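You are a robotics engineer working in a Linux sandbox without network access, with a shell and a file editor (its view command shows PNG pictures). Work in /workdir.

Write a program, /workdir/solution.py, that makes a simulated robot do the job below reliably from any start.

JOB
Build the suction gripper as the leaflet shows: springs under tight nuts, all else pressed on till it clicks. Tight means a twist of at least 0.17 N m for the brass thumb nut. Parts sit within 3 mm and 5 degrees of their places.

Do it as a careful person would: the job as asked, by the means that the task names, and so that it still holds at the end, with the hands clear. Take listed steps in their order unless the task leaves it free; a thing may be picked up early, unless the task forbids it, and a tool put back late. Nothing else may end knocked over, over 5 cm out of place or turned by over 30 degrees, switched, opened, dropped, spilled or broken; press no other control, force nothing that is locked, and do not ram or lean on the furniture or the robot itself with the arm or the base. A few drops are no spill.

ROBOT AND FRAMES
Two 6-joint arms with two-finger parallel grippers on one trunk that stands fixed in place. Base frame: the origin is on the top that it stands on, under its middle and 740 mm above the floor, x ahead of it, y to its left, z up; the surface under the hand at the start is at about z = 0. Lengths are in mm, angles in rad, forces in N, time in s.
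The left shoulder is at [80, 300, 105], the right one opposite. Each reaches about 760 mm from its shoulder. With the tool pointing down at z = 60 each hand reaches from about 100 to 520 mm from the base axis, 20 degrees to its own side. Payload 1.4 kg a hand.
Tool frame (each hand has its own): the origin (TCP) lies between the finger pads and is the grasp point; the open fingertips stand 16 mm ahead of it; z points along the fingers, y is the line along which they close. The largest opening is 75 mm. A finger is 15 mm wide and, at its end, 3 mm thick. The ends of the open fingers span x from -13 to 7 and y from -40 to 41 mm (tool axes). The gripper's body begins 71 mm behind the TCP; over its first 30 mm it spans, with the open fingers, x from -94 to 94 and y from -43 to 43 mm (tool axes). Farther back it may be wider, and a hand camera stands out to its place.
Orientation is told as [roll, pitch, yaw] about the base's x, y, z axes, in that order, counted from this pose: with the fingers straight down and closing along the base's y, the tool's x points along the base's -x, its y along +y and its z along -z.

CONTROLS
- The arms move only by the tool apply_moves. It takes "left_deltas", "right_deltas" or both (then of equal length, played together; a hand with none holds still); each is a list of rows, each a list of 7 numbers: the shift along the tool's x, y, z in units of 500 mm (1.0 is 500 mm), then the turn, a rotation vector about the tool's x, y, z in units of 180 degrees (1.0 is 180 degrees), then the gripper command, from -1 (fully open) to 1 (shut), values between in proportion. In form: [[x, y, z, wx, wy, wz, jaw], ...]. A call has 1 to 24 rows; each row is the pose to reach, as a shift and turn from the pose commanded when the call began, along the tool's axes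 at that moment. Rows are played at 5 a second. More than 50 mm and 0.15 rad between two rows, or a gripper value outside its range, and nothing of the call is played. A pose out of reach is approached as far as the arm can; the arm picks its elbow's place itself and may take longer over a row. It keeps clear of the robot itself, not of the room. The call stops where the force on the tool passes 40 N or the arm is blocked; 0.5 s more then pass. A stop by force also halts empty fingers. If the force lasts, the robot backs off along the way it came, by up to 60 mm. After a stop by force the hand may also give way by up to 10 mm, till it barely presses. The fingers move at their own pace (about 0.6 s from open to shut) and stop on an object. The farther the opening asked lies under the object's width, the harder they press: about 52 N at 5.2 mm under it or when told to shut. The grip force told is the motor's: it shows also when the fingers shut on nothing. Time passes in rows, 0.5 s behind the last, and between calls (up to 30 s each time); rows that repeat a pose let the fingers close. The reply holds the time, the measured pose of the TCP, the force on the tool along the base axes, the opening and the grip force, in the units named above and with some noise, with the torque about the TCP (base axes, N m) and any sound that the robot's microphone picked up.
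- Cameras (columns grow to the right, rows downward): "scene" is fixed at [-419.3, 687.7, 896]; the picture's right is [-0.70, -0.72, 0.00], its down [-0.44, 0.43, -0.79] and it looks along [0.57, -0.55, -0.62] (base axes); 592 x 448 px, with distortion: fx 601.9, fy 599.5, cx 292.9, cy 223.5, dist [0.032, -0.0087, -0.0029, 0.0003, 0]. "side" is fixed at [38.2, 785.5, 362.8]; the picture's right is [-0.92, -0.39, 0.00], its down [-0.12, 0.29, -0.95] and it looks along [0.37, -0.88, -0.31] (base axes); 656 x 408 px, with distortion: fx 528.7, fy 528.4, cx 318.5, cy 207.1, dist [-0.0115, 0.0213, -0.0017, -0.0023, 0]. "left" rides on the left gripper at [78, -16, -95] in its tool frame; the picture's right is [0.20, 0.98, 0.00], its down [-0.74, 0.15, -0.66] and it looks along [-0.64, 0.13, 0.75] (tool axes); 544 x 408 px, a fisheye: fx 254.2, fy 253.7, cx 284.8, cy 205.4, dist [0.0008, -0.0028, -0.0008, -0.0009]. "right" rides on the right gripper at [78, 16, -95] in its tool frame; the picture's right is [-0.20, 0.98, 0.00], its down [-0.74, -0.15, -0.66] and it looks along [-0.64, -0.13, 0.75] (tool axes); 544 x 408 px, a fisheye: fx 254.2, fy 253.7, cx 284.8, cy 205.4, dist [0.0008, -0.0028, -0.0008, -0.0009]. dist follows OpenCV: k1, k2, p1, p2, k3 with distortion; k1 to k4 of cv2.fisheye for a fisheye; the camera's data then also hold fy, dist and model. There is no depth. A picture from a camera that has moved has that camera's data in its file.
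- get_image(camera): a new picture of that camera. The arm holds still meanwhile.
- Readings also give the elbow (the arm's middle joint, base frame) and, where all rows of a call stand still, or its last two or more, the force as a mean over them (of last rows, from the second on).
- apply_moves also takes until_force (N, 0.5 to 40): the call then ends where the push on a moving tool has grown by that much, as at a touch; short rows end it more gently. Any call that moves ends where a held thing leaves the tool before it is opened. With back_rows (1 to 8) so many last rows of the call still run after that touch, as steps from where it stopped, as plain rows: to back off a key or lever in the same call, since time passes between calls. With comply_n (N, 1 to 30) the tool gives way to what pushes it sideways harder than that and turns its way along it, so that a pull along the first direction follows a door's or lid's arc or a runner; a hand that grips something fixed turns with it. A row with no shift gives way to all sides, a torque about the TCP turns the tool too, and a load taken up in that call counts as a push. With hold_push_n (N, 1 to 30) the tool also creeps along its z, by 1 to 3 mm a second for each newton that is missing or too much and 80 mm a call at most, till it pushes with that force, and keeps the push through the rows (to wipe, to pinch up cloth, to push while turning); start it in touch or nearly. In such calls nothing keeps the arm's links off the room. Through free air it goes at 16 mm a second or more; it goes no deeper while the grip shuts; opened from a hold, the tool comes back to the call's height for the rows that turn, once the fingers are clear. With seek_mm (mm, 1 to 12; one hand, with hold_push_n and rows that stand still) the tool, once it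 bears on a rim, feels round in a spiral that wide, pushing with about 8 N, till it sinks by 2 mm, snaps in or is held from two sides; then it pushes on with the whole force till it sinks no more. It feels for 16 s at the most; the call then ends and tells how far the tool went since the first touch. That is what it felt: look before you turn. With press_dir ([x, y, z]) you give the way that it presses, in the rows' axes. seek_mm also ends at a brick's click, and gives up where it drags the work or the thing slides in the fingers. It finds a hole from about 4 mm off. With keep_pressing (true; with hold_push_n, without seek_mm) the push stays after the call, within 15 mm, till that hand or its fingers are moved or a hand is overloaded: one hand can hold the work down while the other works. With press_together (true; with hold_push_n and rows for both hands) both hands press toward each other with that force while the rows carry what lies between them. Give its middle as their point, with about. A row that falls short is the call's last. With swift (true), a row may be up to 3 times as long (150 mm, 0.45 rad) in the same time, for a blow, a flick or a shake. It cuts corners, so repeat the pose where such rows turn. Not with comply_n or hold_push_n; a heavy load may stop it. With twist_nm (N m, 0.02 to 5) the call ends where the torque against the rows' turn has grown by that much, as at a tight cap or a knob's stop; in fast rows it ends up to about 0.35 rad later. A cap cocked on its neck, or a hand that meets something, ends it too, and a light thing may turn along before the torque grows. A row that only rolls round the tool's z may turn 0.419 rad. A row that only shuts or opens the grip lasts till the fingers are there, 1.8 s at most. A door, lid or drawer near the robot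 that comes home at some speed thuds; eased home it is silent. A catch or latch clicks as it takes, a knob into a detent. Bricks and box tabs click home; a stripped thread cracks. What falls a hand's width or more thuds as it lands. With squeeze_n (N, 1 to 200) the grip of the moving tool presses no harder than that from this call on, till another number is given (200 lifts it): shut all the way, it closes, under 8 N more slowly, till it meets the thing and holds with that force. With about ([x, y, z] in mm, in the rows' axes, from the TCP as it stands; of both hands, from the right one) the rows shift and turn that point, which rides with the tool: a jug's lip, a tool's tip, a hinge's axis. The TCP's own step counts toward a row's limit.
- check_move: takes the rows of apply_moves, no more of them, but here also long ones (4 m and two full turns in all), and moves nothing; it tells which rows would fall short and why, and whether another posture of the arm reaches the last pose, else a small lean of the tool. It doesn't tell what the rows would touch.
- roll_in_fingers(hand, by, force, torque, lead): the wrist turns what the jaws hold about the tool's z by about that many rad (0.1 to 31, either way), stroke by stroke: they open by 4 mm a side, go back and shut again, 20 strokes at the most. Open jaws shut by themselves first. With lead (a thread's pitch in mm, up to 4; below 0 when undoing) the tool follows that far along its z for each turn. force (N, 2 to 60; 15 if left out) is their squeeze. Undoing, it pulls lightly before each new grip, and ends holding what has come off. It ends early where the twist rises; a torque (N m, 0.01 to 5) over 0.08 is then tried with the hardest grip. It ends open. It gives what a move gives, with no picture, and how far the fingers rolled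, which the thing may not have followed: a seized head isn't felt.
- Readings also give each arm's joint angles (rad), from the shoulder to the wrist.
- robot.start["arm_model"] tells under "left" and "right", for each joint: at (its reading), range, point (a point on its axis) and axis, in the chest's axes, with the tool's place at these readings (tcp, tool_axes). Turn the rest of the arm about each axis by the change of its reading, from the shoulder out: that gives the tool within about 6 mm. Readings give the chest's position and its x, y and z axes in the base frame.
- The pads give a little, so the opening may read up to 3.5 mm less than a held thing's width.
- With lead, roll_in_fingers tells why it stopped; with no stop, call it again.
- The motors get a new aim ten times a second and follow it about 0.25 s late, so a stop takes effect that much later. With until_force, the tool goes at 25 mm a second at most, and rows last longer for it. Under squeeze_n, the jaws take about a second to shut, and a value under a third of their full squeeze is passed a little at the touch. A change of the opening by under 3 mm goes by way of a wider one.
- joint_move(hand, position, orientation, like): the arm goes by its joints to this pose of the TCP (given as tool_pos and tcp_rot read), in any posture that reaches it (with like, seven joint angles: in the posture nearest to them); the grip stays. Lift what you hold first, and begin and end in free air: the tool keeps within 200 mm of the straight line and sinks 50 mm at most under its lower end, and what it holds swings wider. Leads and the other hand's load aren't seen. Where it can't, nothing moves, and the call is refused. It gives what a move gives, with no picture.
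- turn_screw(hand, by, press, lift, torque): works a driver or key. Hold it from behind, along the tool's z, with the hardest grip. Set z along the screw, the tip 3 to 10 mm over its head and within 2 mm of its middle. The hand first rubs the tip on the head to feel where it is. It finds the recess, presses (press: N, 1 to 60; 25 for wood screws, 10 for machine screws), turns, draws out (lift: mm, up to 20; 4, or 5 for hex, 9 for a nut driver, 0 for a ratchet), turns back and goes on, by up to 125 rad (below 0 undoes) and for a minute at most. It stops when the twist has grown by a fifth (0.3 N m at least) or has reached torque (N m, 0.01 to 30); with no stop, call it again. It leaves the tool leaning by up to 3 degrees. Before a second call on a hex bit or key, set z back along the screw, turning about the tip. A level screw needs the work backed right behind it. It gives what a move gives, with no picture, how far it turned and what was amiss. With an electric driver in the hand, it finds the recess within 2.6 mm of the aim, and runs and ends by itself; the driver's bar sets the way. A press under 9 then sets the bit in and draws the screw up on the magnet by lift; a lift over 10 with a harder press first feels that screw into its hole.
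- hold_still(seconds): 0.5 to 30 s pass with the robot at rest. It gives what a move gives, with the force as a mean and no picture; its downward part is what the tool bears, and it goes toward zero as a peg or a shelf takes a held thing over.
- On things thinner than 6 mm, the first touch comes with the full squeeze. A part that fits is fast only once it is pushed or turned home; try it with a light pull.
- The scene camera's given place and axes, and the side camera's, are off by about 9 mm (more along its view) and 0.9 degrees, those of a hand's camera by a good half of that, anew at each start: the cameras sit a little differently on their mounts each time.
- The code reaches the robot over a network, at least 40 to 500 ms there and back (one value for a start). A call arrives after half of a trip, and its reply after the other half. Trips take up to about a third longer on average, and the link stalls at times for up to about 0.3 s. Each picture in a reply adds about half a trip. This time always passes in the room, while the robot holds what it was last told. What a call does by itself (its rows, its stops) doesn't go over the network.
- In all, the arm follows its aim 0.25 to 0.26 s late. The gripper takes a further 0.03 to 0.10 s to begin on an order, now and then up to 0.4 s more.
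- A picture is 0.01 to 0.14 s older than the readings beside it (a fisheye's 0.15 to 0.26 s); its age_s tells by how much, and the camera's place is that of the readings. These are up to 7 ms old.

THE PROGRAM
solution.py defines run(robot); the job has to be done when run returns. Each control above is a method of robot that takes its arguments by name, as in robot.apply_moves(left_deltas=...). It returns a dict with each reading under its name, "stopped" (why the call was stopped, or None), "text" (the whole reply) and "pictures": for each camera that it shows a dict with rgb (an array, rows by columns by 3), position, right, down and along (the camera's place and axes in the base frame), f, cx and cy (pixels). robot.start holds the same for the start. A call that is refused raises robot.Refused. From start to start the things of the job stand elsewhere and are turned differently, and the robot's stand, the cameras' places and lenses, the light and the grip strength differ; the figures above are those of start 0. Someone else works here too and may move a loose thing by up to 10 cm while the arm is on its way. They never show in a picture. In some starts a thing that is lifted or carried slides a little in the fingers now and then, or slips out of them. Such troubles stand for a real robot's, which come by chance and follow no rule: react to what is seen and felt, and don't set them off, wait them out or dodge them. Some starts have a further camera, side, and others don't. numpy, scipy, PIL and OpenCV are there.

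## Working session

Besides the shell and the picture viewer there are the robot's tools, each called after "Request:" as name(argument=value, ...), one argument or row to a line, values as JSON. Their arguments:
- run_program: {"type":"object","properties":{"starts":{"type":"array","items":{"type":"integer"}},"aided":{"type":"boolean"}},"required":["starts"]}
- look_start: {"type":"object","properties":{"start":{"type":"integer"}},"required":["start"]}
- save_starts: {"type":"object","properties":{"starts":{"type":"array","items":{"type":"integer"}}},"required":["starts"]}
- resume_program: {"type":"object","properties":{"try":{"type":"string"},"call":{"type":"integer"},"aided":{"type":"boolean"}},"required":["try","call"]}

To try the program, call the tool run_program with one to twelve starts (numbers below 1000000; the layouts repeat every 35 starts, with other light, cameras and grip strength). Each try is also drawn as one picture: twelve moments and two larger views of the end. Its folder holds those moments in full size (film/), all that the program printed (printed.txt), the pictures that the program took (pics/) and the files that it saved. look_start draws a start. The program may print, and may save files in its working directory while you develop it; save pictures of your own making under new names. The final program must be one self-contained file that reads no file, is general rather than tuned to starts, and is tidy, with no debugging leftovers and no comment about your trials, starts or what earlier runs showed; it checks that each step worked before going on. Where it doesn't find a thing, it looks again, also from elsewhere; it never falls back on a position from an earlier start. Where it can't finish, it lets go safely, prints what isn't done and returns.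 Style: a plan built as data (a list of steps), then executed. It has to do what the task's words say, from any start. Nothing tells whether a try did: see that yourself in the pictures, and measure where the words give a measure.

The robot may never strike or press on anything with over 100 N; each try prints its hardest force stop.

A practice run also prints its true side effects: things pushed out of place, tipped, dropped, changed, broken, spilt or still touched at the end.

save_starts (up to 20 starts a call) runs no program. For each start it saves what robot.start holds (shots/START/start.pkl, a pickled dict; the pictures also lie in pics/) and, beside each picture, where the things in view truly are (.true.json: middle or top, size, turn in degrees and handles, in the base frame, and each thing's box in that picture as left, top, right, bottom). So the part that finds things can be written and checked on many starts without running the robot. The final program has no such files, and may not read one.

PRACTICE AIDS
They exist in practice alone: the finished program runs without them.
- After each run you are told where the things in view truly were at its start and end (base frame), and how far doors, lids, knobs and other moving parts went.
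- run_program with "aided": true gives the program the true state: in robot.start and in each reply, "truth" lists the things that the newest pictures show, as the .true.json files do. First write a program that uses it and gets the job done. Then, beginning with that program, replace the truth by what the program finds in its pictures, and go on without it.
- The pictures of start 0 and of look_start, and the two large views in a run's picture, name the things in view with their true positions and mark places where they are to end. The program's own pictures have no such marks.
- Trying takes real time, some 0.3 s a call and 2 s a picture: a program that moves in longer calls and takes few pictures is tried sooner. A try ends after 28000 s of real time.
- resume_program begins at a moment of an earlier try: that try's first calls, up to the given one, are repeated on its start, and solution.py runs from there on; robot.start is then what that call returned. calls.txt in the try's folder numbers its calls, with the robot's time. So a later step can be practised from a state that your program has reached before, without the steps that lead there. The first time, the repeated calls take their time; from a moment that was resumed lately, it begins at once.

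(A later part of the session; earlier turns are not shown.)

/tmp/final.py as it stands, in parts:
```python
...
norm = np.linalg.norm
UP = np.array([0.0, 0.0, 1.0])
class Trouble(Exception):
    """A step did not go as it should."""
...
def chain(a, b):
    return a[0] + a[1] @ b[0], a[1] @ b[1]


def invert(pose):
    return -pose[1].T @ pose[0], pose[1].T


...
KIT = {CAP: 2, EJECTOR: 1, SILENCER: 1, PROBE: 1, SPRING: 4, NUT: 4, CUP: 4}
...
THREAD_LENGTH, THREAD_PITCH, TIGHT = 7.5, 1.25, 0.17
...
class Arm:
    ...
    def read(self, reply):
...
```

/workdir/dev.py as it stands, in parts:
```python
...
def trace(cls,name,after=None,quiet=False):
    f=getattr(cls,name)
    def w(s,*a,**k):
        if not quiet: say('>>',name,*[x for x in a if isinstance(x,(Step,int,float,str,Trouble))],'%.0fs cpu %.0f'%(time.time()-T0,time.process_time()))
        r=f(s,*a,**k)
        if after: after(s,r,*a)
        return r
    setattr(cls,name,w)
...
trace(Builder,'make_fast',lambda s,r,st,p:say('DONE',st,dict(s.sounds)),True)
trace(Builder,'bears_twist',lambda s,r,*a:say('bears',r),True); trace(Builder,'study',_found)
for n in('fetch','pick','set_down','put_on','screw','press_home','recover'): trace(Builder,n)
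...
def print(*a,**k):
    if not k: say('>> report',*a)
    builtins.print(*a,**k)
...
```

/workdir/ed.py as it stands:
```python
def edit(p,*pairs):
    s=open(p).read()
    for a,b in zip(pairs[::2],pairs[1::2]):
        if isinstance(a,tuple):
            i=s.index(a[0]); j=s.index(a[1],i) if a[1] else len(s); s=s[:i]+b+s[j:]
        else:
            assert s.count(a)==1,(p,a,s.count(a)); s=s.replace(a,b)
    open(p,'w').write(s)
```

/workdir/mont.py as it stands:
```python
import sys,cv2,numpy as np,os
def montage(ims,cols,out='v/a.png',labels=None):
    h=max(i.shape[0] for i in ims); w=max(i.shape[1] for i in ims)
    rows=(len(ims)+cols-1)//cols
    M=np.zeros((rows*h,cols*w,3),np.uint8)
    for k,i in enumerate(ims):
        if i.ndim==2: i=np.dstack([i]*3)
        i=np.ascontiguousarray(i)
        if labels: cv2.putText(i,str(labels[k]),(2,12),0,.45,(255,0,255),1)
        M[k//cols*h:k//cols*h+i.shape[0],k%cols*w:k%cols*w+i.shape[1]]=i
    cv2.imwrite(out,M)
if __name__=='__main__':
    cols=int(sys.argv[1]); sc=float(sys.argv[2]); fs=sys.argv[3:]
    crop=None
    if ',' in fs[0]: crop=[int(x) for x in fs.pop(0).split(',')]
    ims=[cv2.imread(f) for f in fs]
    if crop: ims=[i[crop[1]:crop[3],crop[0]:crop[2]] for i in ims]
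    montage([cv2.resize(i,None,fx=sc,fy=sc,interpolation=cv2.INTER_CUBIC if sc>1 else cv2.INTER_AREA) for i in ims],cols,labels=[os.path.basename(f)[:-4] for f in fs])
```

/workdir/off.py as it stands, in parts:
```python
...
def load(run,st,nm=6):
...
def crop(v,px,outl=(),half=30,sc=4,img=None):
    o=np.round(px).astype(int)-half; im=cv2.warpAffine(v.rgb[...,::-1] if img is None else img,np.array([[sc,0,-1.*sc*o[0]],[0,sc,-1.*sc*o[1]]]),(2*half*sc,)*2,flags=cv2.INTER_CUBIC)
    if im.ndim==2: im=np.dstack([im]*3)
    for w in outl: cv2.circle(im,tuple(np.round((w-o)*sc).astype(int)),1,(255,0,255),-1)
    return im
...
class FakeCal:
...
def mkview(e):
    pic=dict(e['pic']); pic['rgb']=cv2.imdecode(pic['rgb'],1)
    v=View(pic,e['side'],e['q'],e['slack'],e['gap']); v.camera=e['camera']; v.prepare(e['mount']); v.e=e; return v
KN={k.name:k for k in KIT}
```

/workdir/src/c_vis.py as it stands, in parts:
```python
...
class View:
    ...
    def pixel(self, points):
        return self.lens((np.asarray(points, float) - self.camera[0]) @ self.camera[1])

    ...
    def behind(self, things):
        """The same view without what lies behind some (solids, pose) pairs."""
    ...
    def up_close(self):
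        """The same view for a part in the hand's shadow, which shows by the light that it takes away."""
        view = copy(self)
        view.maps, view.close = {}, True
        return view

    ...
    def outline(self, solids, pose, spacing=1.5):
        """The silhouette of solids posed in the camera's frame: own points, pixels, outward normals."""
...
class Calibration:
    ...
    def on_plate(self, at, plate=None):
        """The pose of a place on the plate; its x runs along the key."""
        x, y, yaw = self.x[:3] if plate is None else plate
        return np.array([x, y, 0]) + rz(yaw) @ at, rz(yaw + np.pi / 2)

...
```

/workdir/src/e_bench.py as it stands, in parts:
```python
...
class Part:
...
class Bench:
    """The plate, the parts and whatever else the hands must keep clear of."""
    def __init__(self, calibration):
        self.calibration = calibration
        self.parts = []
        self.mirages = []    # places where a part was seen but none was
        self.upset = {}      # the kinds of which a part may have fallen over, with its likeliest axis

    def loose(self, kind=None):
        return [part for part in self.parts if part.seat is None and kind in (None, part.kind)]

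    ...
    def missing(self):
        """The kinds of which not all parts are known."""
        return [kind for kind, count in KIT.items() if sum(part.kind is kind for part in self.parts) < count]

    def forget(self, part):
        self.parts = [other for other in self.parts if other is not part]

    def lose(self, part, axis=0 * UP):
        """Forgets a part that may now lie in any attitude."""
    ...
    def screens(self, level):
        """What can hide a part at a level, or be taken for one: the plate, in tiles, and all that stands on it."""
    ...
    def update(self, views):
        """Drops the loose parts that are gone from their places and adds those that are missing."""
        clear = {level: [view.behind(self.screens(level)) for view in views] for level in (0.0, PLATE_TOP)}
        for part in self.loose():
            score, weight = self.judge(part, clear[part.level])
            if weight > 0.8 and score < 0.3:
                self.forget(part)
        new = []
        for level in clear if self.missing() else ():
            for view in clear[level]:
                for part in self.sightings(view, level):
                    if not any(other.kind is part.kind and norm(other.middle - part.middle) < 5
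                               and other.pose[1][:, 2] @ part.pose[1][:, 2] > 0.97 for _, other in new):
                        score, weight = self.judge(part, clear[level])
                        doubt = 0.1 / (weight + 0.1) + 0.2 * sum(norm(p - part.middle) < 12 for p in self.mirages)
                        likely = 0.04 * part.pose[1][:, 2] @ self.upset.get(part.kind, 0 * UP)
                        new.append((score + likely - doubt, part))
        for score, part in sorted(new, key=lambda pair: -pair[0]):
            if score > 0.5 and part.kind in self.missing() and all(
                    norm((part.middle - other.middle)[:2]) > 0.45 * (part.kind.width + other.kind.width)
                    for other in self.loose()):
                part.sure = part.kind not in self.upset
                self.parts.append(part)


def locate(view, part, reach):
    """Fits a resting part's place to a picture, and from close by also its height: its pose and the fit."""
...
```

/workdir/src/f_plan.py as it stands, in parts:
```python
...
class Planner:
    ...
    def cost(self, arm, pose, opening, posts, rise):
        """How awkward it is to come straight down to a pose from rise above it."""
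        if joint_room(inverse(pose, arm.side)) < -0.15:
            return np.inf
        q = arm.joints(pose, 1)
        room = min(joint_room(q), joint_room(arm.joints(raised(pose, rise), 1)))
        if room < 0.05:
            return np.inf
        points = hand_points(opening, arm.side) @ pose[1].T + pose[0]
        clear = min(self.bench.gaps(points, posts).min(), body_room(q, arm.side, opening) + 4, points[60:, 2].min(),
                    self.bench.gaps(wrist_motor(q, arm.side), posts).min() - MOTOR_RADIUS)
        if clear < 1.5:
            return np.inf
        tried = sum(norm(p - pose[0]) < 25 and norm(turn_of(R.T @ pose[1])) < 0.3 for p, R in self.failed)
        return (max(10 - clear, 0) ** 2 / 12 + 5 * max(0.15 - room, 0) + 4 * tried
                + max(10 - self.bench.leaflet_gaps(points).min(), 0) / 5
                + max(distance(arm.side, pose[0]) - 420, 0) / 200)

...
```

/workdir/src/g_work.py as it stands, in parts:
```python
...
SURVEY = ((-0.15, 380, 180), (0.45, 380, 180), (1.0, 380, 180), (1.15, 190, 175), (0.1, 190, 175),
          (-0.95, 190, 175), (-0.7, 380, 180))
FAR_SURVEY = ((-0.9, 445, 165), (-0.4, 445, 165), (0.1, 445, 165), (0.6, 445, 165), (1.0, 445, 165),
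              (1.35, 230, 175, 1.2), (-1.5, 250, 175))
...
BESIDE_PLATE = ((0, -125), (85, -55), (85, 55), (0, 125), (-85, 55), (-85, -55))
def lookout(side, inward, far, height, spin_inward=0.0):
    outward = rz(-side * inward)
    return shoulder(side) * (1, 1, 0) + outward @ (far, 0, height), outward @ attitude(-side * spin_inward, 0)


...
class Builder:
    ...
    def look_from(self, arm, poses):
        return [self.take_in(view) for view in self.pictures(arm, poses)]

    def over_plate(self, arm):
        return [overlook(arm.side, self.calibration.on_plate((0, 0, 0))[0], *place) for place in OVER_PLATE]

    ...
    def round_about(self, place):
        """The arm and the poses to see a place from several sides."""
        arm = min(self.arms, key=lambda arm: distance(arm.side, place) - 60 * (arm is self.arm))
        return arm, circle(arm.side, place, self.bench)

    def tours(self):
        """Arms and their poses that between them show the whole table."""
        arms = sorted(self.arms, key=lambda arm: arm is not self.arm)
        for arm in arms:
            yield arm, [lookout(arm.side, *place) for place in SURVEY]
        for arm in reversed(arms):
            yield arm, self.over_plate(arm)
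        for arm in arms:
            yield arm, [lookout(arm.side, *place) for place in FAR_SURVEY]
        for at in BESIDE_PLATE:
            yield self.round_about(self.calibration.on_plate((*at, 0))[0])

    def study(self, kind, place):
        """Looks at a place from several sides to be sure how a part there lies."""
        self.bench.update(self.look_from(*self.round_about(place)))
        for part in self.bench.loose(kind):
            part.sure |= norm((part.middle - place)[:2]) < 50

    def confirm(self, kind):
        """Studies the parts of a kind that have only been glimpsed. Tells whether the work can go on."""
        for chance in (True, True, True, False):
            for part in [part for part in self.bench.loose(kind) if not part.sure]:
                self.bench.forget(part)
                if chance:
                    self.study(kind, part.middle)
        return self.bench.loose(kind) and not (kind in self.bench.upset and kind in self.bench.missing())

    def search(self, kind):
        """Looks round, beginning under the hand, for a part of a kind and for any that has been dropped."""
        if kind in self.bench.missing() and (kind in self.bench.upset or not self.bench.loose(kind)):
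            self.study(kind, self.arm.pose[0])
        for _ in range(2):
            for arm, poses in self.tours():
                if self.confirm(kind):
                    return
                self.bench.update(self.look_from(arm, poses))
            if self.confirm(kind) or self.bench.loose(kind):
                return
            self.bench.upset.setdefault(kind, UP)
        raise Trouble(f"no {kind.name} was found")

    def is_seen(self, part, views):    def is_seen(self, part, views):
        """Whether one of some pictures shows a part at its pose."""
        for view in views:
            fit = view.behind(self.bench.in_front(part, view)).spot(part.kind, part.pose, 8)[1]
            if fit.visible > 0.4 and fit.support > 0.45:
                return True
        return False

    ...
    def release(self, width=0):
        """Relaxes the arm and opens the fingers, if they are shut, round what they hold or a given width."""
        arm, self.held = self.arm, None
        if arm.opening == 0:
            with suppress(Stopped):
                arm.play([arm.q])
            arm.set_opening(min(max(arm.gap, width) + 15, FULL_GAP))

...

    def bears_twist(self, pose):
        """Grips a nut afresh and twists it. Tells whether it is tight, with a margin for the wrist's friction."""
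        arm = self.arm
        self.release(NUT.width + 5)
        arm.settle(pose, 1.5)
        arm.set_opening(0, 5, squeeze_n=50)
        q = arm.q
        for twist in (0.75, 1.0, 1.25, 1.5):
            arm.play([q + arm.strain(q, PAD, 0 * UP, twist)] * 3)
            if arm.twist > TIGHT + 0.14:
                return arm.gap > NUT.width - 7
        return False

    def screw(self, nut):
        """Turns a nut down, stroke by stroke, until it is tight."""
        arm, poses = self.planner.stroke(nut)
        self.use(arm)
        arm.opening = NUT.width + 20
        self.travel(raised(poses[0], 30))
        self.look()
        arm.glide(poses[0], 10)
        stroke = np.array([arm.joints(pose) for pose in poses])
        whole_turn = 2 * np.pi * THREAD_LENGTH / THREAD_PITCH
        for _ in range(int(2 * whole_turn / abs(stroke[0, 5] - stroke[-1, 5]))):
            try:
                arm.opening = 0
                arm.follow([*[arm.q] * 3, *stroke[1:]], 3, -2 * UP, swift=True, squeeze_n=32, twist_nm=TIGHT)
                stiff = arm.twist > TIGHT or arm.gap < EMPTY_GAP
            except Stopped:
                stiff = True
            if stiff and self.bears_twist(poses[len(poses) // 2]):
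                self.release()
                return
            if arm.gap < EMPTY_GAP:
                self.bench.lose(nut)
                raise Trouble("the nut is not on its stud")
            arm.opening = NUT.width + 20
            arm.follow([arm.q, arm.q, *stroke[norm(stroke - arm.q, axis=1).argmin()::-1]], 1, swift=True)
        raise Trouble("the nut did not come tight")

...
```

```bash
cd /workdir && cat > e.py <<'E'
from ed import edit
edit('src/g_work.py','    def is_seen(self, part, views):    def is_seen(self, part, views):','    def is_seen(self, part, views):','1.2))\n\nBESIDE','1.2))\nBESIDE')
E
python3 e.py; sed -n 1296,1466p runs/029_start22/out.txt | grep "follow16\|bears_3\|before regain" | sed 's/^ *\([a-z]\)[a-z_0-9 ]* r [0-9.]* p \[[^ ]* *[^ ]* *\([^ ]*\) *\] lag \[.* \([-0-9]*\)\] F.*M \[.*, \(.*\)\] gap.*/\1:\2,\3,\4/' | tr '\n' ' '; echo; python3 - <<'E'
import glob,re
for f in sorted(glob.glob('/workdir/runs/029*/out.txt')):
    o=[];n=None
    for l in open(f):
        if l.startswith('>> screw'): n=0;b=''
        if n is not None:
            if re.match(r'   follow1[0-9].* gap 2[34]',l) or 'before regain' in l and 'torque' in l: n+=1
            if l.startswith('bears'): b+=l.split()[1][0]+str(n)
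            if l.startswith(('DONE','>> report')): o.append(b); n=None
    print(f[-10:-8],o)
E
```

```text
f:94.9,17,0.04 f:94.5,16,0.05 f:94.7,16,0.07 f:94.2,19,0.03 f:94.9,14,0.07 f:94.,13,0.02 f:94.9,17,0.05 f:95.1,14,0.04 f:94.8,19,0.05 b:94.8,1172,-0.25 b:96.1,31,0.17 b:96.,41,0.19 b:96.,46,0.23 b:96.,51,0.29 b:94.3,3036,-0.15 b:95.8,28,0.14 b:95.8,35,0.18 b:95.8,40,0.25 b:95.7,43,0.26 b:95.1,3083,-0.08 b:95.9,31,0.17 b:95.9,28,0.14 b:95.9,36,0.17 b:96.,37,0.27 b:94.8,3067,-0.1 b:94.9,40,0.24 b:94.9,33,0.13 b:94.9,32,0.18 b:94.8,38,0.23 b:95.5,3447,-0.28 f:95.7,19,0.02 b:95.8,37,0.19 b:95.8,30,0.17 b:95.6,31,0.18 b:95.6,36,0.26 b:95.5,3439,-0.24 f:96.3,20,0.01 b:96.2,43,0.25 b:96.4,26,0.14 b:96.4,31,0.17 b:96.5,34,0.22 b:95.4,3421,-0.28 f:95.9,15,0.04 b:96.2,37,0.24 b:96.1,31,0.13 b:96.1,34,0.17 b:96.,40,0.21 b:96.,3440,-0.31 f:95.6,19,0.02 b:95.4,39,0.21 b:95.5,40,0.24 b:95.5,38,0.19 b:95.6,35,0.24 b:95.8,3420,-0.25 f:95.8,10,0.05 b:95.3,40,0.18 b:95.4,36,0.21 b:95.3,31,0.15 b:95.6,33,0.2 b:95.,3463,-0.23 f:96.,19,0.01 b:96.2,38,0.19 b:96.2,36,0.21 b:96.1,31,0.15 b:96.,35,0.17 b:95.5,3427,-0.23 f:96.1,19,0.02 b:95.8,39,0.22 b:95.8,37,0.16 b:95.7,30,0.19 b:95.7,33,0.22 
18 ['F1T11', 'T11', 'T11', 'T11']
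19 ['F11T12', 'T11', 'T11', 'T11']
20 ['T11', 'F1F11F12F13T14', 'F1T11', 'T11']
21 ['F1T11', 'T11', 'F11T12', 'T11']
22 ['F11F12F13F14F15F16F17F18F19F20F21', 'T1', 'T11', 'F1F11F12F13T14', 'T11']
23 ['F11F12F13T14', 'T11', 'F1F12F13T14', 'F1T11']
24 ['T11', 'T11', 'T11', 'F11T12']
25 ['F1T11', 'F11T12', 'T11', 'T11']
26 ['F1T11', 'F11T12', 'F1T11', 'T11']
27 ['T11', 'F1F11T12', 'F11T12', 'F1T11']
28 ['T11', 'T11', 'F1T11', 'T11']
29 ['T11', 'T11', 'F11F12T13', 'T11']
```

```bash
cd /workdir && cat > e.py <<'E'
from ed import edit
edit('src/g_work.py','''    def bears_twist(self, pose):
        """Grips a nut afresh and twists it. Tells whether it is tight, with a margin for the wrist's friction."""''',
'''    def bears_twist(self, pose, margin):
        """Grips a nut afresh and twists it. Tells whether it is tight, with a margin for the wrist's friction."""''',
'arm.twist > TIGHT + 0.14:','arm.twist > TIGHT + margin:',
'''        whole_turn = 2 * np.pi * THREAD_LENGTH / THREAD_PITCH
''','''        whole_turn, margin = 2 * np.pi * THREAD_LENGTH / THREAD_PITCH, 0.14
''',
'''            if stiff and self.bears_twist(poses[len(poses) // 2]):
                self.release()
                return
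''','''            if stiff and self.bears_twist(poses[len(poses) // 2], margin):
                self.release()
                return
            # Weak fingers slip on a tight nut before they reach the full margin.
            margin = max(margin - 0.02, 0.07) if stiff else 0.14
''')
E
python3 e.py; n=$(grep -n "cup has come off" runs/029_start19/out.txt | cut -d: -f1); a=$(head -$n runs/029_start19/out.txt | grep -n ">> fetch" | tail -1 | cut -d: -f1); sed -n "${a},${n}p" runs/029_start19/out.txt | grep -v "SETTLE" | sed 's/lag \[[^]]*\] //; s/ M \[[^]]*\]//' | cut -c1-160; tail -n +$n runs/029_start19/out.txt | grep "report\|^found\|^carry\|out of reach," | sed "s/lag .*\['/ ['/" | cut -c1-230
```

```text
>> fetch suction cup at (-45, 85) on the plate 983s cpu 45
carry left suction cup [117.26 -62.44   0.  ] cost 0.0 lean 0.10 56 [293.07 135.17  94.  ] True
>> pick 983s cpu 46
   follow14 l 1541.9 p [113.8 -60.   88. ] F [ 0.5 -2.6  1.2] gap 55.7 0.0  
look 142 approach 1 [-0.24 -0.92 -0.22]
   follow3 l 1543.8 p [116.4 -61.4  61.3] F [-0.1 -0.6  0.7] gap 55.7 0.0  
look 143 approach 0 [0.01 0.02 0.  ]
   follow7 l 1546.4 p [115.1 -59.7  31.3] F [ 0.2 -0.2  0. ] gap 55.7 0.1  
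   set_op5 l 1549.0 p [114.7 -59.4  28.3] F [0.7 0.1 3.5] gap 34.1 33.7  
look 144 pick 0 [0.   0.02 0.  ]
   follow5 l 1551.2 p [114.4 -58.9  56.7] F [-0.1  0.1 -1. ] gap 34.1 33.8  
>> put_on suction cup at (-45, 85) on the plate 992s cpu 46
   before regain l 1555.7 p [291.6 138.1 145.5] F [-1.1  0.4  0.1] gap 0.0 8.1 stopped in row 18 (left hand): the held thing left the tool; the commanded pose i
   regain l 1556.6 p [291.5 138.2 145.5] F [-0.1 -1.1 -0.1] gap 0.0 8.8  
   releas1 l 1557.6 p [291.5 138.2 145.5] F [ 0.1 -0.2 -0.2] gap 0.0 8.6  
   set_op2 l 1558.8 p [291.5 138.2 145.4] F [-0.4 -0.2 -0.4] gap 15.3 0.1  
   follow3 l 1560.2 p [289.8 139.3 161.8] F [-1.8  1.4 -2.1] gap 15.3 0.0  
>> press_home 996s cpu 46
   follow9 l 1562.8 p [291.5 138.7 190.1] F [ 0.1  0.9 -1.3] gap 15.3 0.1  
look 145 all_round 5 [ 0.89  0.96 -0.19]
   follow12 l 1566.7 p [316.9 164.8 155.7] F [ 1.6 -0.2  1.4] gap 75.0 0.0  
look 146 pictures 4 [-0.75 -1.15 -0.12]
   follow13 l 1570.6 p [286.3 172.7 157. ] F [ 1.  -1.7  0.3] gap 75.0 0.2  
look 147 pictures 5 [ 0.23 -0.14  0.38]
   follow15 l 1574.8 p [260.4 157.3  84.4] F [0.3 0.6 0.6] gap 75.0 0.1  
look 148 pictures 1 [ 0.35  1.05 -0.09]
   follow15 l 1579.3 p [253.6 129.4 154.2] F [ 2.  -0.9  1.1] gap 75.0 0.1  
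look 149 pictures 5 [-0.09 -0.07  0.64]
   follow13 l 1583.2 p [270.9 102.3 155.8] F [ 0.4 -1.   0.9] gap 75.0 0.2  
look 150 pictures 5 [ 0.02 -0.4   0.21]
seen suction cup False true-est [-261.05  -52.08  -94.  ] tilt 180 yaw 102.0
>> report Trying again, as the suction cup has come off.
>> report Trying again, as the suction cup has come off.
carry left suction cup [32.17 81.71 37.4 ] cost 15.7 lean 0.70 55 [312.81 348.44  25.03] False
   before regain l 1802.9 p [32.8 89.8 46.5] lag [   3   30  108 -148    2    0] F [ 0.4 -0.3  0.8] M [0.04, -0.02, -0.01] gap 55.3 0.2  ["left hand out of reach, approached as far as the arm can: row 2 (row 2: the arm would meet 
>> report Trying again, as the left arm was stopped: a pose was out of reach.
carry left suction cup [31.9  81.69 37.4 ] cost 16.9 lean 0.70 55 [312.81 348.44  25.02] False
   before regain l 2002.7 p [29.7 90.5 47.7] lag [ -13   41  109 -144  -19  -20] F [0.4 1.4 0.6] M [0.03, 0.01, -0.02] gap 54.8 0.0  ["left hand out of reach, approached as far as the arm can: row 3 (row 3: the arm would meet the 
>> report Trying again, as the left arm was stopped: a pose was out of reach.
carry left suction cup [31.6  82.28 37.4 ] cost 19.6 lean 0.70 55 [312.81 348.44  25.03] False
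   before regain l 2202.2 p [31.6 89.2 46.7] lag [   4   31  101 -139   18   17] F [0.5 0.6 0.8] M [0.05, -0.02, 0.0] gap 55.0 0.0  ["left hand out of reach, approached as far as the arm can: row 2 (row 2: the arm would meet the r
>> report Trying again, as the left arm was stopped: a pose was out of reach.
carry left suction cup [31.28 82.38 37.4 ] cost 20.4 lean 0.70 55 [312.81 348.44  25.02] False
   before regain l 2402.1 p [31.7 89.  46.3] lag [  -6   28  108 -137  -14  -16] F [-0.1  0.4  1.5] M [0.05, 0.01, 0.01] gap 54.5 0.1  ["left hand out of reach, approached as far as the arm can: row 2 (row 2: the arm would meet th
>> report Trying again, as the left arm was stopped: a pose was out of reach.
carry left suction cup [21.37 99.5  18.3 ] cost 15.4 lean -0.68 46 [312.87 348.78  18.3 ] False
>> report Trying again, as the suction cup is no longer where it was.
carry right suction cup [31.23 81.65 37.4 ] cost 21.7 lean -0.68 45 [112.18 110.52  25.01] False
found suction cup [129. 107.  18.] axis [ 0.95 -0.31  0.  ] True true-est [-0.67  0.74 -0.3 ] tilt 90 yaw 73.0
carry left suction cup [111.22 113.22  18.3 ] cost 3.8 lean -0.55 55 [162.36  65.51   3.  ] False
>> report Trying again, as the suction cup does not show between the fingers.
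found suction cup [129. 108.  18.] axis [ 0.95 -0.3   0.  ] True true-est [ 0.07  0.15 -0.3 ] tilt 90 yaw 73.0
carry right suction cup [110.47 113.76  18.3 ] cost 4.1 lean 0.55 55 [ 276.01 -160.06    3.18] False
found suction cup [ 273. -162.   19.] axis [0. 0. 1.] True true-est [-0.04 -0.26 -0.  ] tilt 0 yaw 20.0
carry left suction cup [ 273.41 -161.77    0.  ] cost 0.8 lean 0.30 56 [291.73 134.95  94.  ] True
carry right suction cup [ 312.92 -375.95    0.  ] cost 2.5 lean 0.10 56 [190. -60.   0.] False
carry left suction cup [190. -60.   0.] cost 0.0 lean 0.10 56 [381.67 134.84  94.  ] True
carry right suction cup [ 330.21 -284.22    0.  ] cost 0.0 lean 0.10 56 [291.45 -35.05  94.  ] True
carry right suction cup [555.56 -38.68   0.  ] cost 2.3 lean 0.50 56 [381.45 -35.15  94.  ] True
>> report The gripper is built.
```

```bash
cd /workdir && cat > e.py <<'E'
from ed import edit
edit('src/g_work.py',('    def tours(self):','        raise Trouble(f"no {kind.name} was found")'),
'''    def tours(self):
        """Arms and their poses that between them show the whole table, beginning under the hand."""
        arms = sorted(self.arms, key=lambda arm: arm is not self.arm)
        yield self.round_about(self.arm.pose[0])
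        for arm in arms:
            yield arm, [lookout(arm.side, *place) for place in SURVEY]
        for arm in reversed(arms):
            yield arm, self.over_plate(arm)
        for arm in arms:
            yield arm, [lookout(arm.side, *place) for place in FAR_SURVEY]
        for at in BESIDE_PLATE:
            yield self.round_about(self.calibration.on_plate((*at, 0))[0])

    def confirm(self, kind):
        """Takes a closer look at the parts of a kind that have only been glimpsed. Returns how many are loose."""
        for look_again in (True, True, True, False):
            for glimpsed in [part for part in self.bench.loose(kind) if not part.sure]:
                self.bench.forget(glimpsed)
                if look_again:
                    self.bench.update(self.look_from(*self.round_about(glimpsed.middle)))
                    for part in self.bench.loose(kind):
                        part.sure |= norm((part.middle - glimpsed.middle)[:2]) < 50
        return len(self.bench.loose(kind))

    def search(self, kind):
        """Looks round for a part of a kind that has just gone missing, or for any if none is known."""
        bench = self.bench
        wanted = 1 + (kind in bench.mislaid) * sum(part.sure for part in bench.loose(kind))
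        for _ in range(2):
            for arm, poses in self.tours():
                if self.confirm(kind) >= wanted or kind not in bench.missing():
                    break
                bench.update(self.look_from(arm, poses))
            if self.confirm(kind):
                bench.mislaid.discard(kind)
                return
            bench.upset.setdefault(kind, UP)
''')
edit('src/e_bench.py','''        self.upset = {}      # the kinds of which a part may have fallen over, with its likeliest axis
''','''        self.mislaid = set()    # the kinds of which a part has gone missing and not been looked for
        self.upset = {}         # the kinds of which a part may have fallen over, with its likeliest axis
''','self.mirages = []    #','self.mirages = []       #',
'''        self.parts = [other for other in self.parts if other is not part]
''','''        self.parts = [other for other in self.parts if other is not part]
        self.mislaid.add(part.kind)
''',
'''                        new.append((score + likely - doubt, part))
''','''                        part.sure = part.kind not in self.upset or (weight > 5 and len(views) > 2)
                        new.append((score + likely - doubt, part))
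''','''                part.sure = part.kind not in self.upset
                self.parts.append(part)''','''                self.parts.append(part)''')
edit('src/f_plan.py','+ 4 * tried','+ 5 * tried ** 2')
edit('dev.py',"trace(Builder,'study',_found)","trace(Builder,'search',_found,True); trace(Builder,'look_from')")
E
python3 e.py; cat > t39.py <<'E'
from off import *
import glob
ims=[];lab=[]
for run in sorted(glob.glob('runs/02[89]*')):
    L=open(run+'/out.txt').read().split('\n'); E=None
    for i,l in enumerate(L):
        if l.startswith('look'): n=int(l.split()[1])
        if l.startswith('carry'): c=l
        if 'does not show' in l and not('spring' in l and run.endswith('22')):
            E=E or pickle.load(open(run+'/views.pkl','rb')); v=mkview(E[n]); kind=[k for k in KIT if k.name in l][0]
            b=Bench(FakeCal(v.e['plate'])); b.parts=[Part(KN[n],p,s) for n,p,s in v.e['parts']]
            tcp=chain(v.camera,invert(v.mount))[0]; p=min(b.loose(kind),key=lambda p:norm(p.middle-tcp))
            pose,f=locate(v.behind(b.screens(p.level)).up_close(),p,12); f2=locate(v.behind(b.screens(p.level)),p,12)[1]
            print(run[-2:],n,c[:90],'%.2f %.2f | %.2f'%(f.support,f.visible,f2.support))
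            ims.append(crop(v,v.pixel(p.middle),v.outline(kind.solids,chain(invert(v.camera),pose),4)[1],55,3)); lab.append(run[-2:]+' %d'%n)
montage(ims,4,labels=lab)
E
timeout 200 python3 t39.py; n=$(grep -n "in the way" runs/029_start21/out.txt | head -1 | cut -d: -f1);  sed -n "$((n-7)),$((n+12))p" runs/029_start21/out.txt | cut -c1-150
```

```text
13 211 carry right suction cup [ 403.68 -315.4    18.3 ] cost 7.5 lean -0.68 60 [ 383.72 -333.37  0.33 1.00 | 0.61
15 92 carry left vacuum ejector [257.95 226.65  12.  ] cost 12.0 lean -0.30 68 [389.22 329.57  1 0.30 1.00 | 0.44
15 112 carry left vacuum ejector [259.67 223.88  12.  ] cost 12.0 lean 0.70 42 [397.9  335.53  12 0.30 1.00 | 0.31
19 402 carry left suction cup [111.22 113.22  18.3 ] cost 3.8 lean -0.55 55 [162.36  65.51   3.   0.33 1.00 | 0.60
21 150 carry left brass thumb nut [436.15 379.18  12.4 ] cost 2.7 lean -0.68 43 [429.95 388.48    0.28 1.00 | 0.77
21 188 carry left suction cup [538.02  16.59   0.  ] cost 1.5 lean 0.40 56 [294.06 -36.15  94.  ] 0.09 1.00 | 0.08
27 74 carry right brass thumb nut [ 468.26 -265.12    0.  ] cost 0.0 lean 0.10 45 [ 293.34 -335. 0.29 1.00 | 0.98
>> fetch silencer at (0, 24) on the plate 227s cpu 15
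carry left silencer [479.71  57.67  -0.  ] cost 0.3 lean 0.10 38 [338.79  72.74  74.  ] True
>> pick 228s cpu 15
   follow16 l 288.8 p [480.6  56.1  74.3] lag [-9 11 15 -4 16  6] F [-3.3  1.3 -1. ] M [-0.02, 0.0, 0.01] gap 38.3 0.0  
look 45 approach 0 [ 0. -0.  0.]
   follow3 l 290.4 p [491.5  50.6  43.2] lag [-10  10 -11  56   2 -16] F [-2.8  1.5 -2.1] M [-0.05, -0.11, 0.05] gap 38.3 0.0  
SETTLE 11.4 approach
>> report Trying again, as something is in the way of the left arm.
>> recover 231s cpu 15
   follow8 l 292.8 p [496.7  47.8 142.7] lag [ -7 -36   2   9  13   4] F [ 0.7  0.2 -1.2] M [-0.03, -0.01, -0.06] gap 38.3 0.1  
>> fetch silencer at (0, 24) on the plate 232s cpu 15
carry left silencer [486.6  55.3   0. ] cost 0.4 lean 0.10 38 [338.79  72.74  74.  ] True
>> pick 232s cpu 16
   follow13 l 296.5 p [499.6  48.6  66. ] lag [  7  19 -35  85 -13 -11] F [-1.5  1.1 -0.7] M [-0.08, -0.08, 0.01] gap 38.3 0.1  
look 46 approach 0 [ 0. -0.  0.]
   follow2 l 298.1 p [485.1  55.8  40.8] lag [  8  23 -16  40  -3  10] F [1.3 0.2 0.6] M [-0.02, -0.03, 0.01] gap 38.3 0.0  
SETTLE 8.2 approach
   follow2 l 299.2 p [490.3  52.5  51.1] lag [  2  17 -39  53  -1   1] F [-1.9  1.2 -1.4] M [-0.06, -0.03, 0.01] gap 38.3 0.1  
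SETTLE 5.8 approach
   follow2 l 300.3 p [495.   49.6  50.5] lag [  0  35 -29  69   0   1] F [-3.2  1.7 -0.5] M [-0.04, -0.08, 0.0] gap 38.3 0.0  
```

View /workdir/v/a.png

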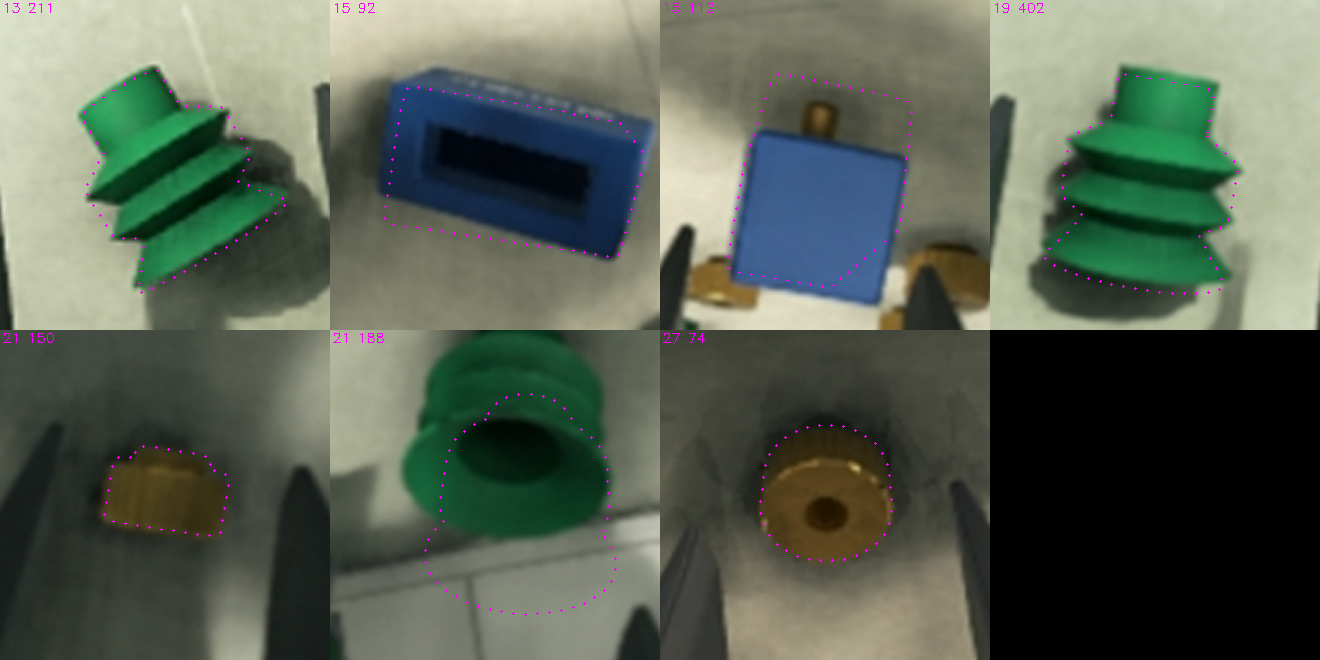

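```bash
cd /workdir && cat > t40.py <<'E'
from off import *
import glob
M=pickle.load(open('runs/029_start21/moves.pkl','rb'))
for m in M:
    if 286<m['t']<304: print(m['t'],'aim',m['aim'].round(3),'q',m['q'].round(3),m['F'])
for run in sorted(glob.glob('runs/029*')):
    M=pickle.load(open(run+'/moves.pkl','rb')); z=[l.split('[')[1].split(']')[0].split()[3] for l in open(run+'/out.txt') if l.startswith(('1 [','-1 ['))]
    o=[]
    for s,zz in zip((1,-1),z):
        a=np.array([(m['aim'][3],m['q'][3]) for m in M if m['side']==s]); hi=a[a[:,0]>1.48]
        o.append('z4 %5s maxq %.3f maxlag %.3f n%d'%(zz,a[:,1].max(),(hi[:,0]-hi[:,1]).max() if len(hi) else 0,len(hi)))
    print(run[-2:],o)
E
timeout 100 python3 t40.py
```

```text
288.8 aim [0.52 0.95 0.65 1.34 1.56 0.04] q [0.53 0.94 0.63 1.34 1.54 0.04] [-3.3  1.3 -1. ]
290.4 aim [0.52 1.04 0.57 1.37 1.54 0.01] q [0.53 1.03 0.58 1.31 1.54 0.03] [-2.8  1.5 -2.1]
292.8 aim [0.52 0.81 0.53 1.35 1.56 0.03] q [0.53 0.84 0.52 1.34 1.55 0.03] [ 0.7  0.2 -1.2]
296.5 aim [ 0.56  1.01  0.53  1.4   1.49 -0.36] q [ 0.55  0.99  0.56  1.32  1.5  -0.35] [-1.5  1.1 -0.7]
298.1 aim [ 0.56  1.05  0.59  1.38  1.5  -0.33] q [ 0.56  1.02  0.6   1.34  1.5  -0.34] [1.3 0.2 0.6]
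299.2 aim [ 0.56  1.02  0.56  1.38  1.5  -0.34] q [ 0.55  1.01  0.59  1.33  1.5  -0.34] [-1.9  1.2 -1.4]
300.3 aim [ 0.55  1.05  0.56  1.38  1.5  -0.34] q [ 0.55  1.01  0.58  1.31  1.5  -0.34] [-3.2  1.7 -0.5]
302.9 aim [ 0.55  0.77  0.6   1.29  1.53 -0.34] q [ 0.55  0.79  0.59  1.31  1.51 -0.34] [ 2.4 -0.7  0.8]
18 ['z4  4.02 maxq 1.490 maxlag 0.026 n14', 'z4  2.04 maxq 1.494 maxlag 0.027 n15']
19 ['z4  1.89 maxq 1.498 maxlag 0.038 n67', 'z4   2.8 maxq 1.500 maxlag 0.028 n32']
20 ['z4  1.09 maxq 1.484 maxlag 0.028 n10', 'z4   0.5 maxq 1.493 maxlag 0.042 n17']
21 ['z4  5.86 maxq 1.485 maxlag 0.216 n19', 'z4  1.92 maxq 1.474 maxlag 0.033 n4']
22 ['z4  3.93 maxq 1.487 maxlag 0.032 n46', 'z4 -3.65 maxq 1.499 maxlag 0.029 n73']
23 ['z4 -2.98 maxq 1.489 maxlag 0.032 n5', 'z4  3.15 maxq 1.487 maxlag 0.031 n8']
24 ['z4  0.42 maxq 1.486 maxlag 0.029 n10', 'z4  1.37 maxq 1.486 maxlag 0.025 n10']
25 ['z4  1.61 maxq 1.489 maxlag 0.023 n9', 'z4  1.03 maxq 1.490 maxlag 0.024 n15']
26 ['z4  3.26 maxq 1.490 maxlag 0.031 n15', 'z4  5.25 maxq 1.479 maxlag 0.110 n8']
27 ['z4 -0.66 maxq 1.490 maxlag 0.028 n11', 'z4  1.87 maxq 1.490 maxlag 0.021 n16']
28 ['z4  3.01 maxq 1.499 maxlag 0.036 n14', 'z4  1.19 maxq 1.486 maxlag 0.028 n13']
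29 ['z4 -1.65 maxq 1.488 maxlag 0.037 n8', 'z4  1.65 maxq 1.477 maxlag 0.061 n10']
```

```bash
cd /workdir && cat > t40.py <<'E'
from off import *
import glob,re
for run in sorted(glob.glob('runs/029*')):
    M=pickle.load(open(run+'/moves.pkl','rb')); tags={}
    for l in open(run+'/out.txt'):
        m=re.match(r'   (\w+) [lr] ([\d.]+) p (\[.*?\])',l)
        if m: tags[float(m[2])]=m[1]+m[3]
    n=0
    for m in M:
        if abs(m['aim']-m['q'])[3]>.052 and tags.get(m['t'],'').startswith('follow') and (m['gap']>30 or m['gap']<20):
            n+=1
            if n<14: print(run[-2:],m['t'],m['side'],tags[m['t']],'aim',m['aim'],'lag',((m['aim']-m['q'])*1000).round().astype(int),m['F'],m['gap'])
E
timeout 100 python3 t40.py | cut -c1-190
```

```text
18 251.3 1 follow20[501.4 105.1  67.1] aim [0.4  0.99 0.56 1.45 1.63 0.43] lag [ -7  23 -37  54  18   9] [-2.   1.5 -1. ] 38.4
21 290.4 1 follow3[491.5  50.6  43.2] aim [0.52 1.04 0.57 1.37 1.54 0.01] lag [-10  10 -11  56   2 -16] [-2.8  1.5 -2.1] 38.3
21 296.5 1 follow13[499.6  48.6  66. ] aim [ 0.56  1.01  0.52  1.4   1.49 -0.36] lag [  7  19 -35  85 -13 -11] [-1.5  1.1 -0.7] 38.3
21 299.2 1 follow2[490.3  52.5  51.1] aim [ 0.56  1.02  0.55  1.38  1.5  -0.34] lag [  2  17 -39  53  -1   1] [-1.9  1.2 -1.4] 38.3
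21 300.3 1 follow2[495.   49.6  50.5] aim [ 0.55  1.05  0.55  1.38  1.5  -0.34] lag [  0  35 -29  69   0   1] [-3.2  1.7 -0.5] 38.3
21 309.7 1 follow17[495.4  45.3  75.1] aim [0.51 0.99 0.57 1.4  1.63 0.8 ] lag [  5  37 -34  62  13   9] [0.4 0.1 0.2] 38.3
21 492.4 1 follow24[388.3 -44.9 136.8] aim [0.83 0.83 0.57 1.48 1.53 0.05] lag [  2  32 -48  95  -8   6] [-1.9  2.3 -1.8] 16.3
21 513.6 1 follow6[394.6 -47.1 143.7] aim [0.83 0.85 0.51 1.51 1.55 0.04] lag [  0  38 -54 126   2   2] [-3.3  3.2 -3.5] 31.3
21 784.1 1 follow3[400.  -52.2 143.2] aim [0.82 0.85 0.52 1.51 1.54 0.04] lag [ -1  21 -23 142  -2   0] [-3.4  2.7 -1.4] 38.5
21 931.5 1 follow2[546.1 306.  142.5] aim [-0.02  0.82  0.59  1.45  1.54  0.  ] lag [  0  17 -17  97   0   0] [-4.5 -1.5 -1.8] 14.7
21 943.1 1 follow17[541.3 334.1  74.4] aim [-0.03  0.93  0.68  1.46  1.53 -0.74] lag [ -7  27 -28 104 -16  -9] [-4.3 -0.6 -2. ] 74.9
21 948.3 1 follow18[528.7 304.9  74. ] aim [-0.03  0.93  0.69  1.46  1.53  0.02] lag [ -9  23 -14  92 -17   8] [-3.1 -1.2 -1.7] 74.9
21 953.5 1 follow18[546.8 276.9  82.1] aim [-0.02  0.93  0.65  1.5   1.56  0.75] lag [  5  32 -31 147  17  12] [-4.   0.1 -1.7] 74.9
21 1365.9 1 follow10[440.7 384.5 138.9] aim [ 0.1   0.57  1.19  1.52  2.17 -0.8 ] lag [ 11 -25 -22  65  18  17] [ 1.   0.4 -1. ] 38.8
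23 333.8 -1 follow3[378.8  88.3  44.7] aim [0.9  1.06 0.54 1.32 1.6  0.02] lag [ -5  47 -70  52   5 -12] [-2.1 -1.9 -0.5] 35.6
26 59.2 -1 follow8[388.9  49.3 165.4] aim [0.77 0.79 0.52 1.51 1.52 0.38] lag [ -7  28 -36 110  15 -22] [-3.4 -2.7 -1.6] 75.0
28 213.3 1 follow5[434.1  39.   26.4] aim [0.66 0.6  1.52 0.69 1.85 0.69] lag [ -2  28  38 -52   1   1] [-0.8 -0.6  8.4] 49.1
28 417.9 1 follow16[414.2  40.9  72.6] aim [0.61 0.73 1.07 1.19 1.59 0.68] lag [  5   0  47 -91 -15  13] [1.9 0.  8.8] 49.6
28 420.9 1 follow10[415.3  41.   66.5] aim [0.6  0.8  1.17 1.08 1.63 0.68] lag [   3   96   83 -138   21   13] [ 0.7  1.6 23. ] 49.6
29 731.1 -1 follow13[453.3 -29.9  71.9] aim [0.59 1.03 0.49 1.5  1.63 0.41] lag [  4  43 -76  61  13  17] [-0.4 -1.3 -0.9] 44.8
```

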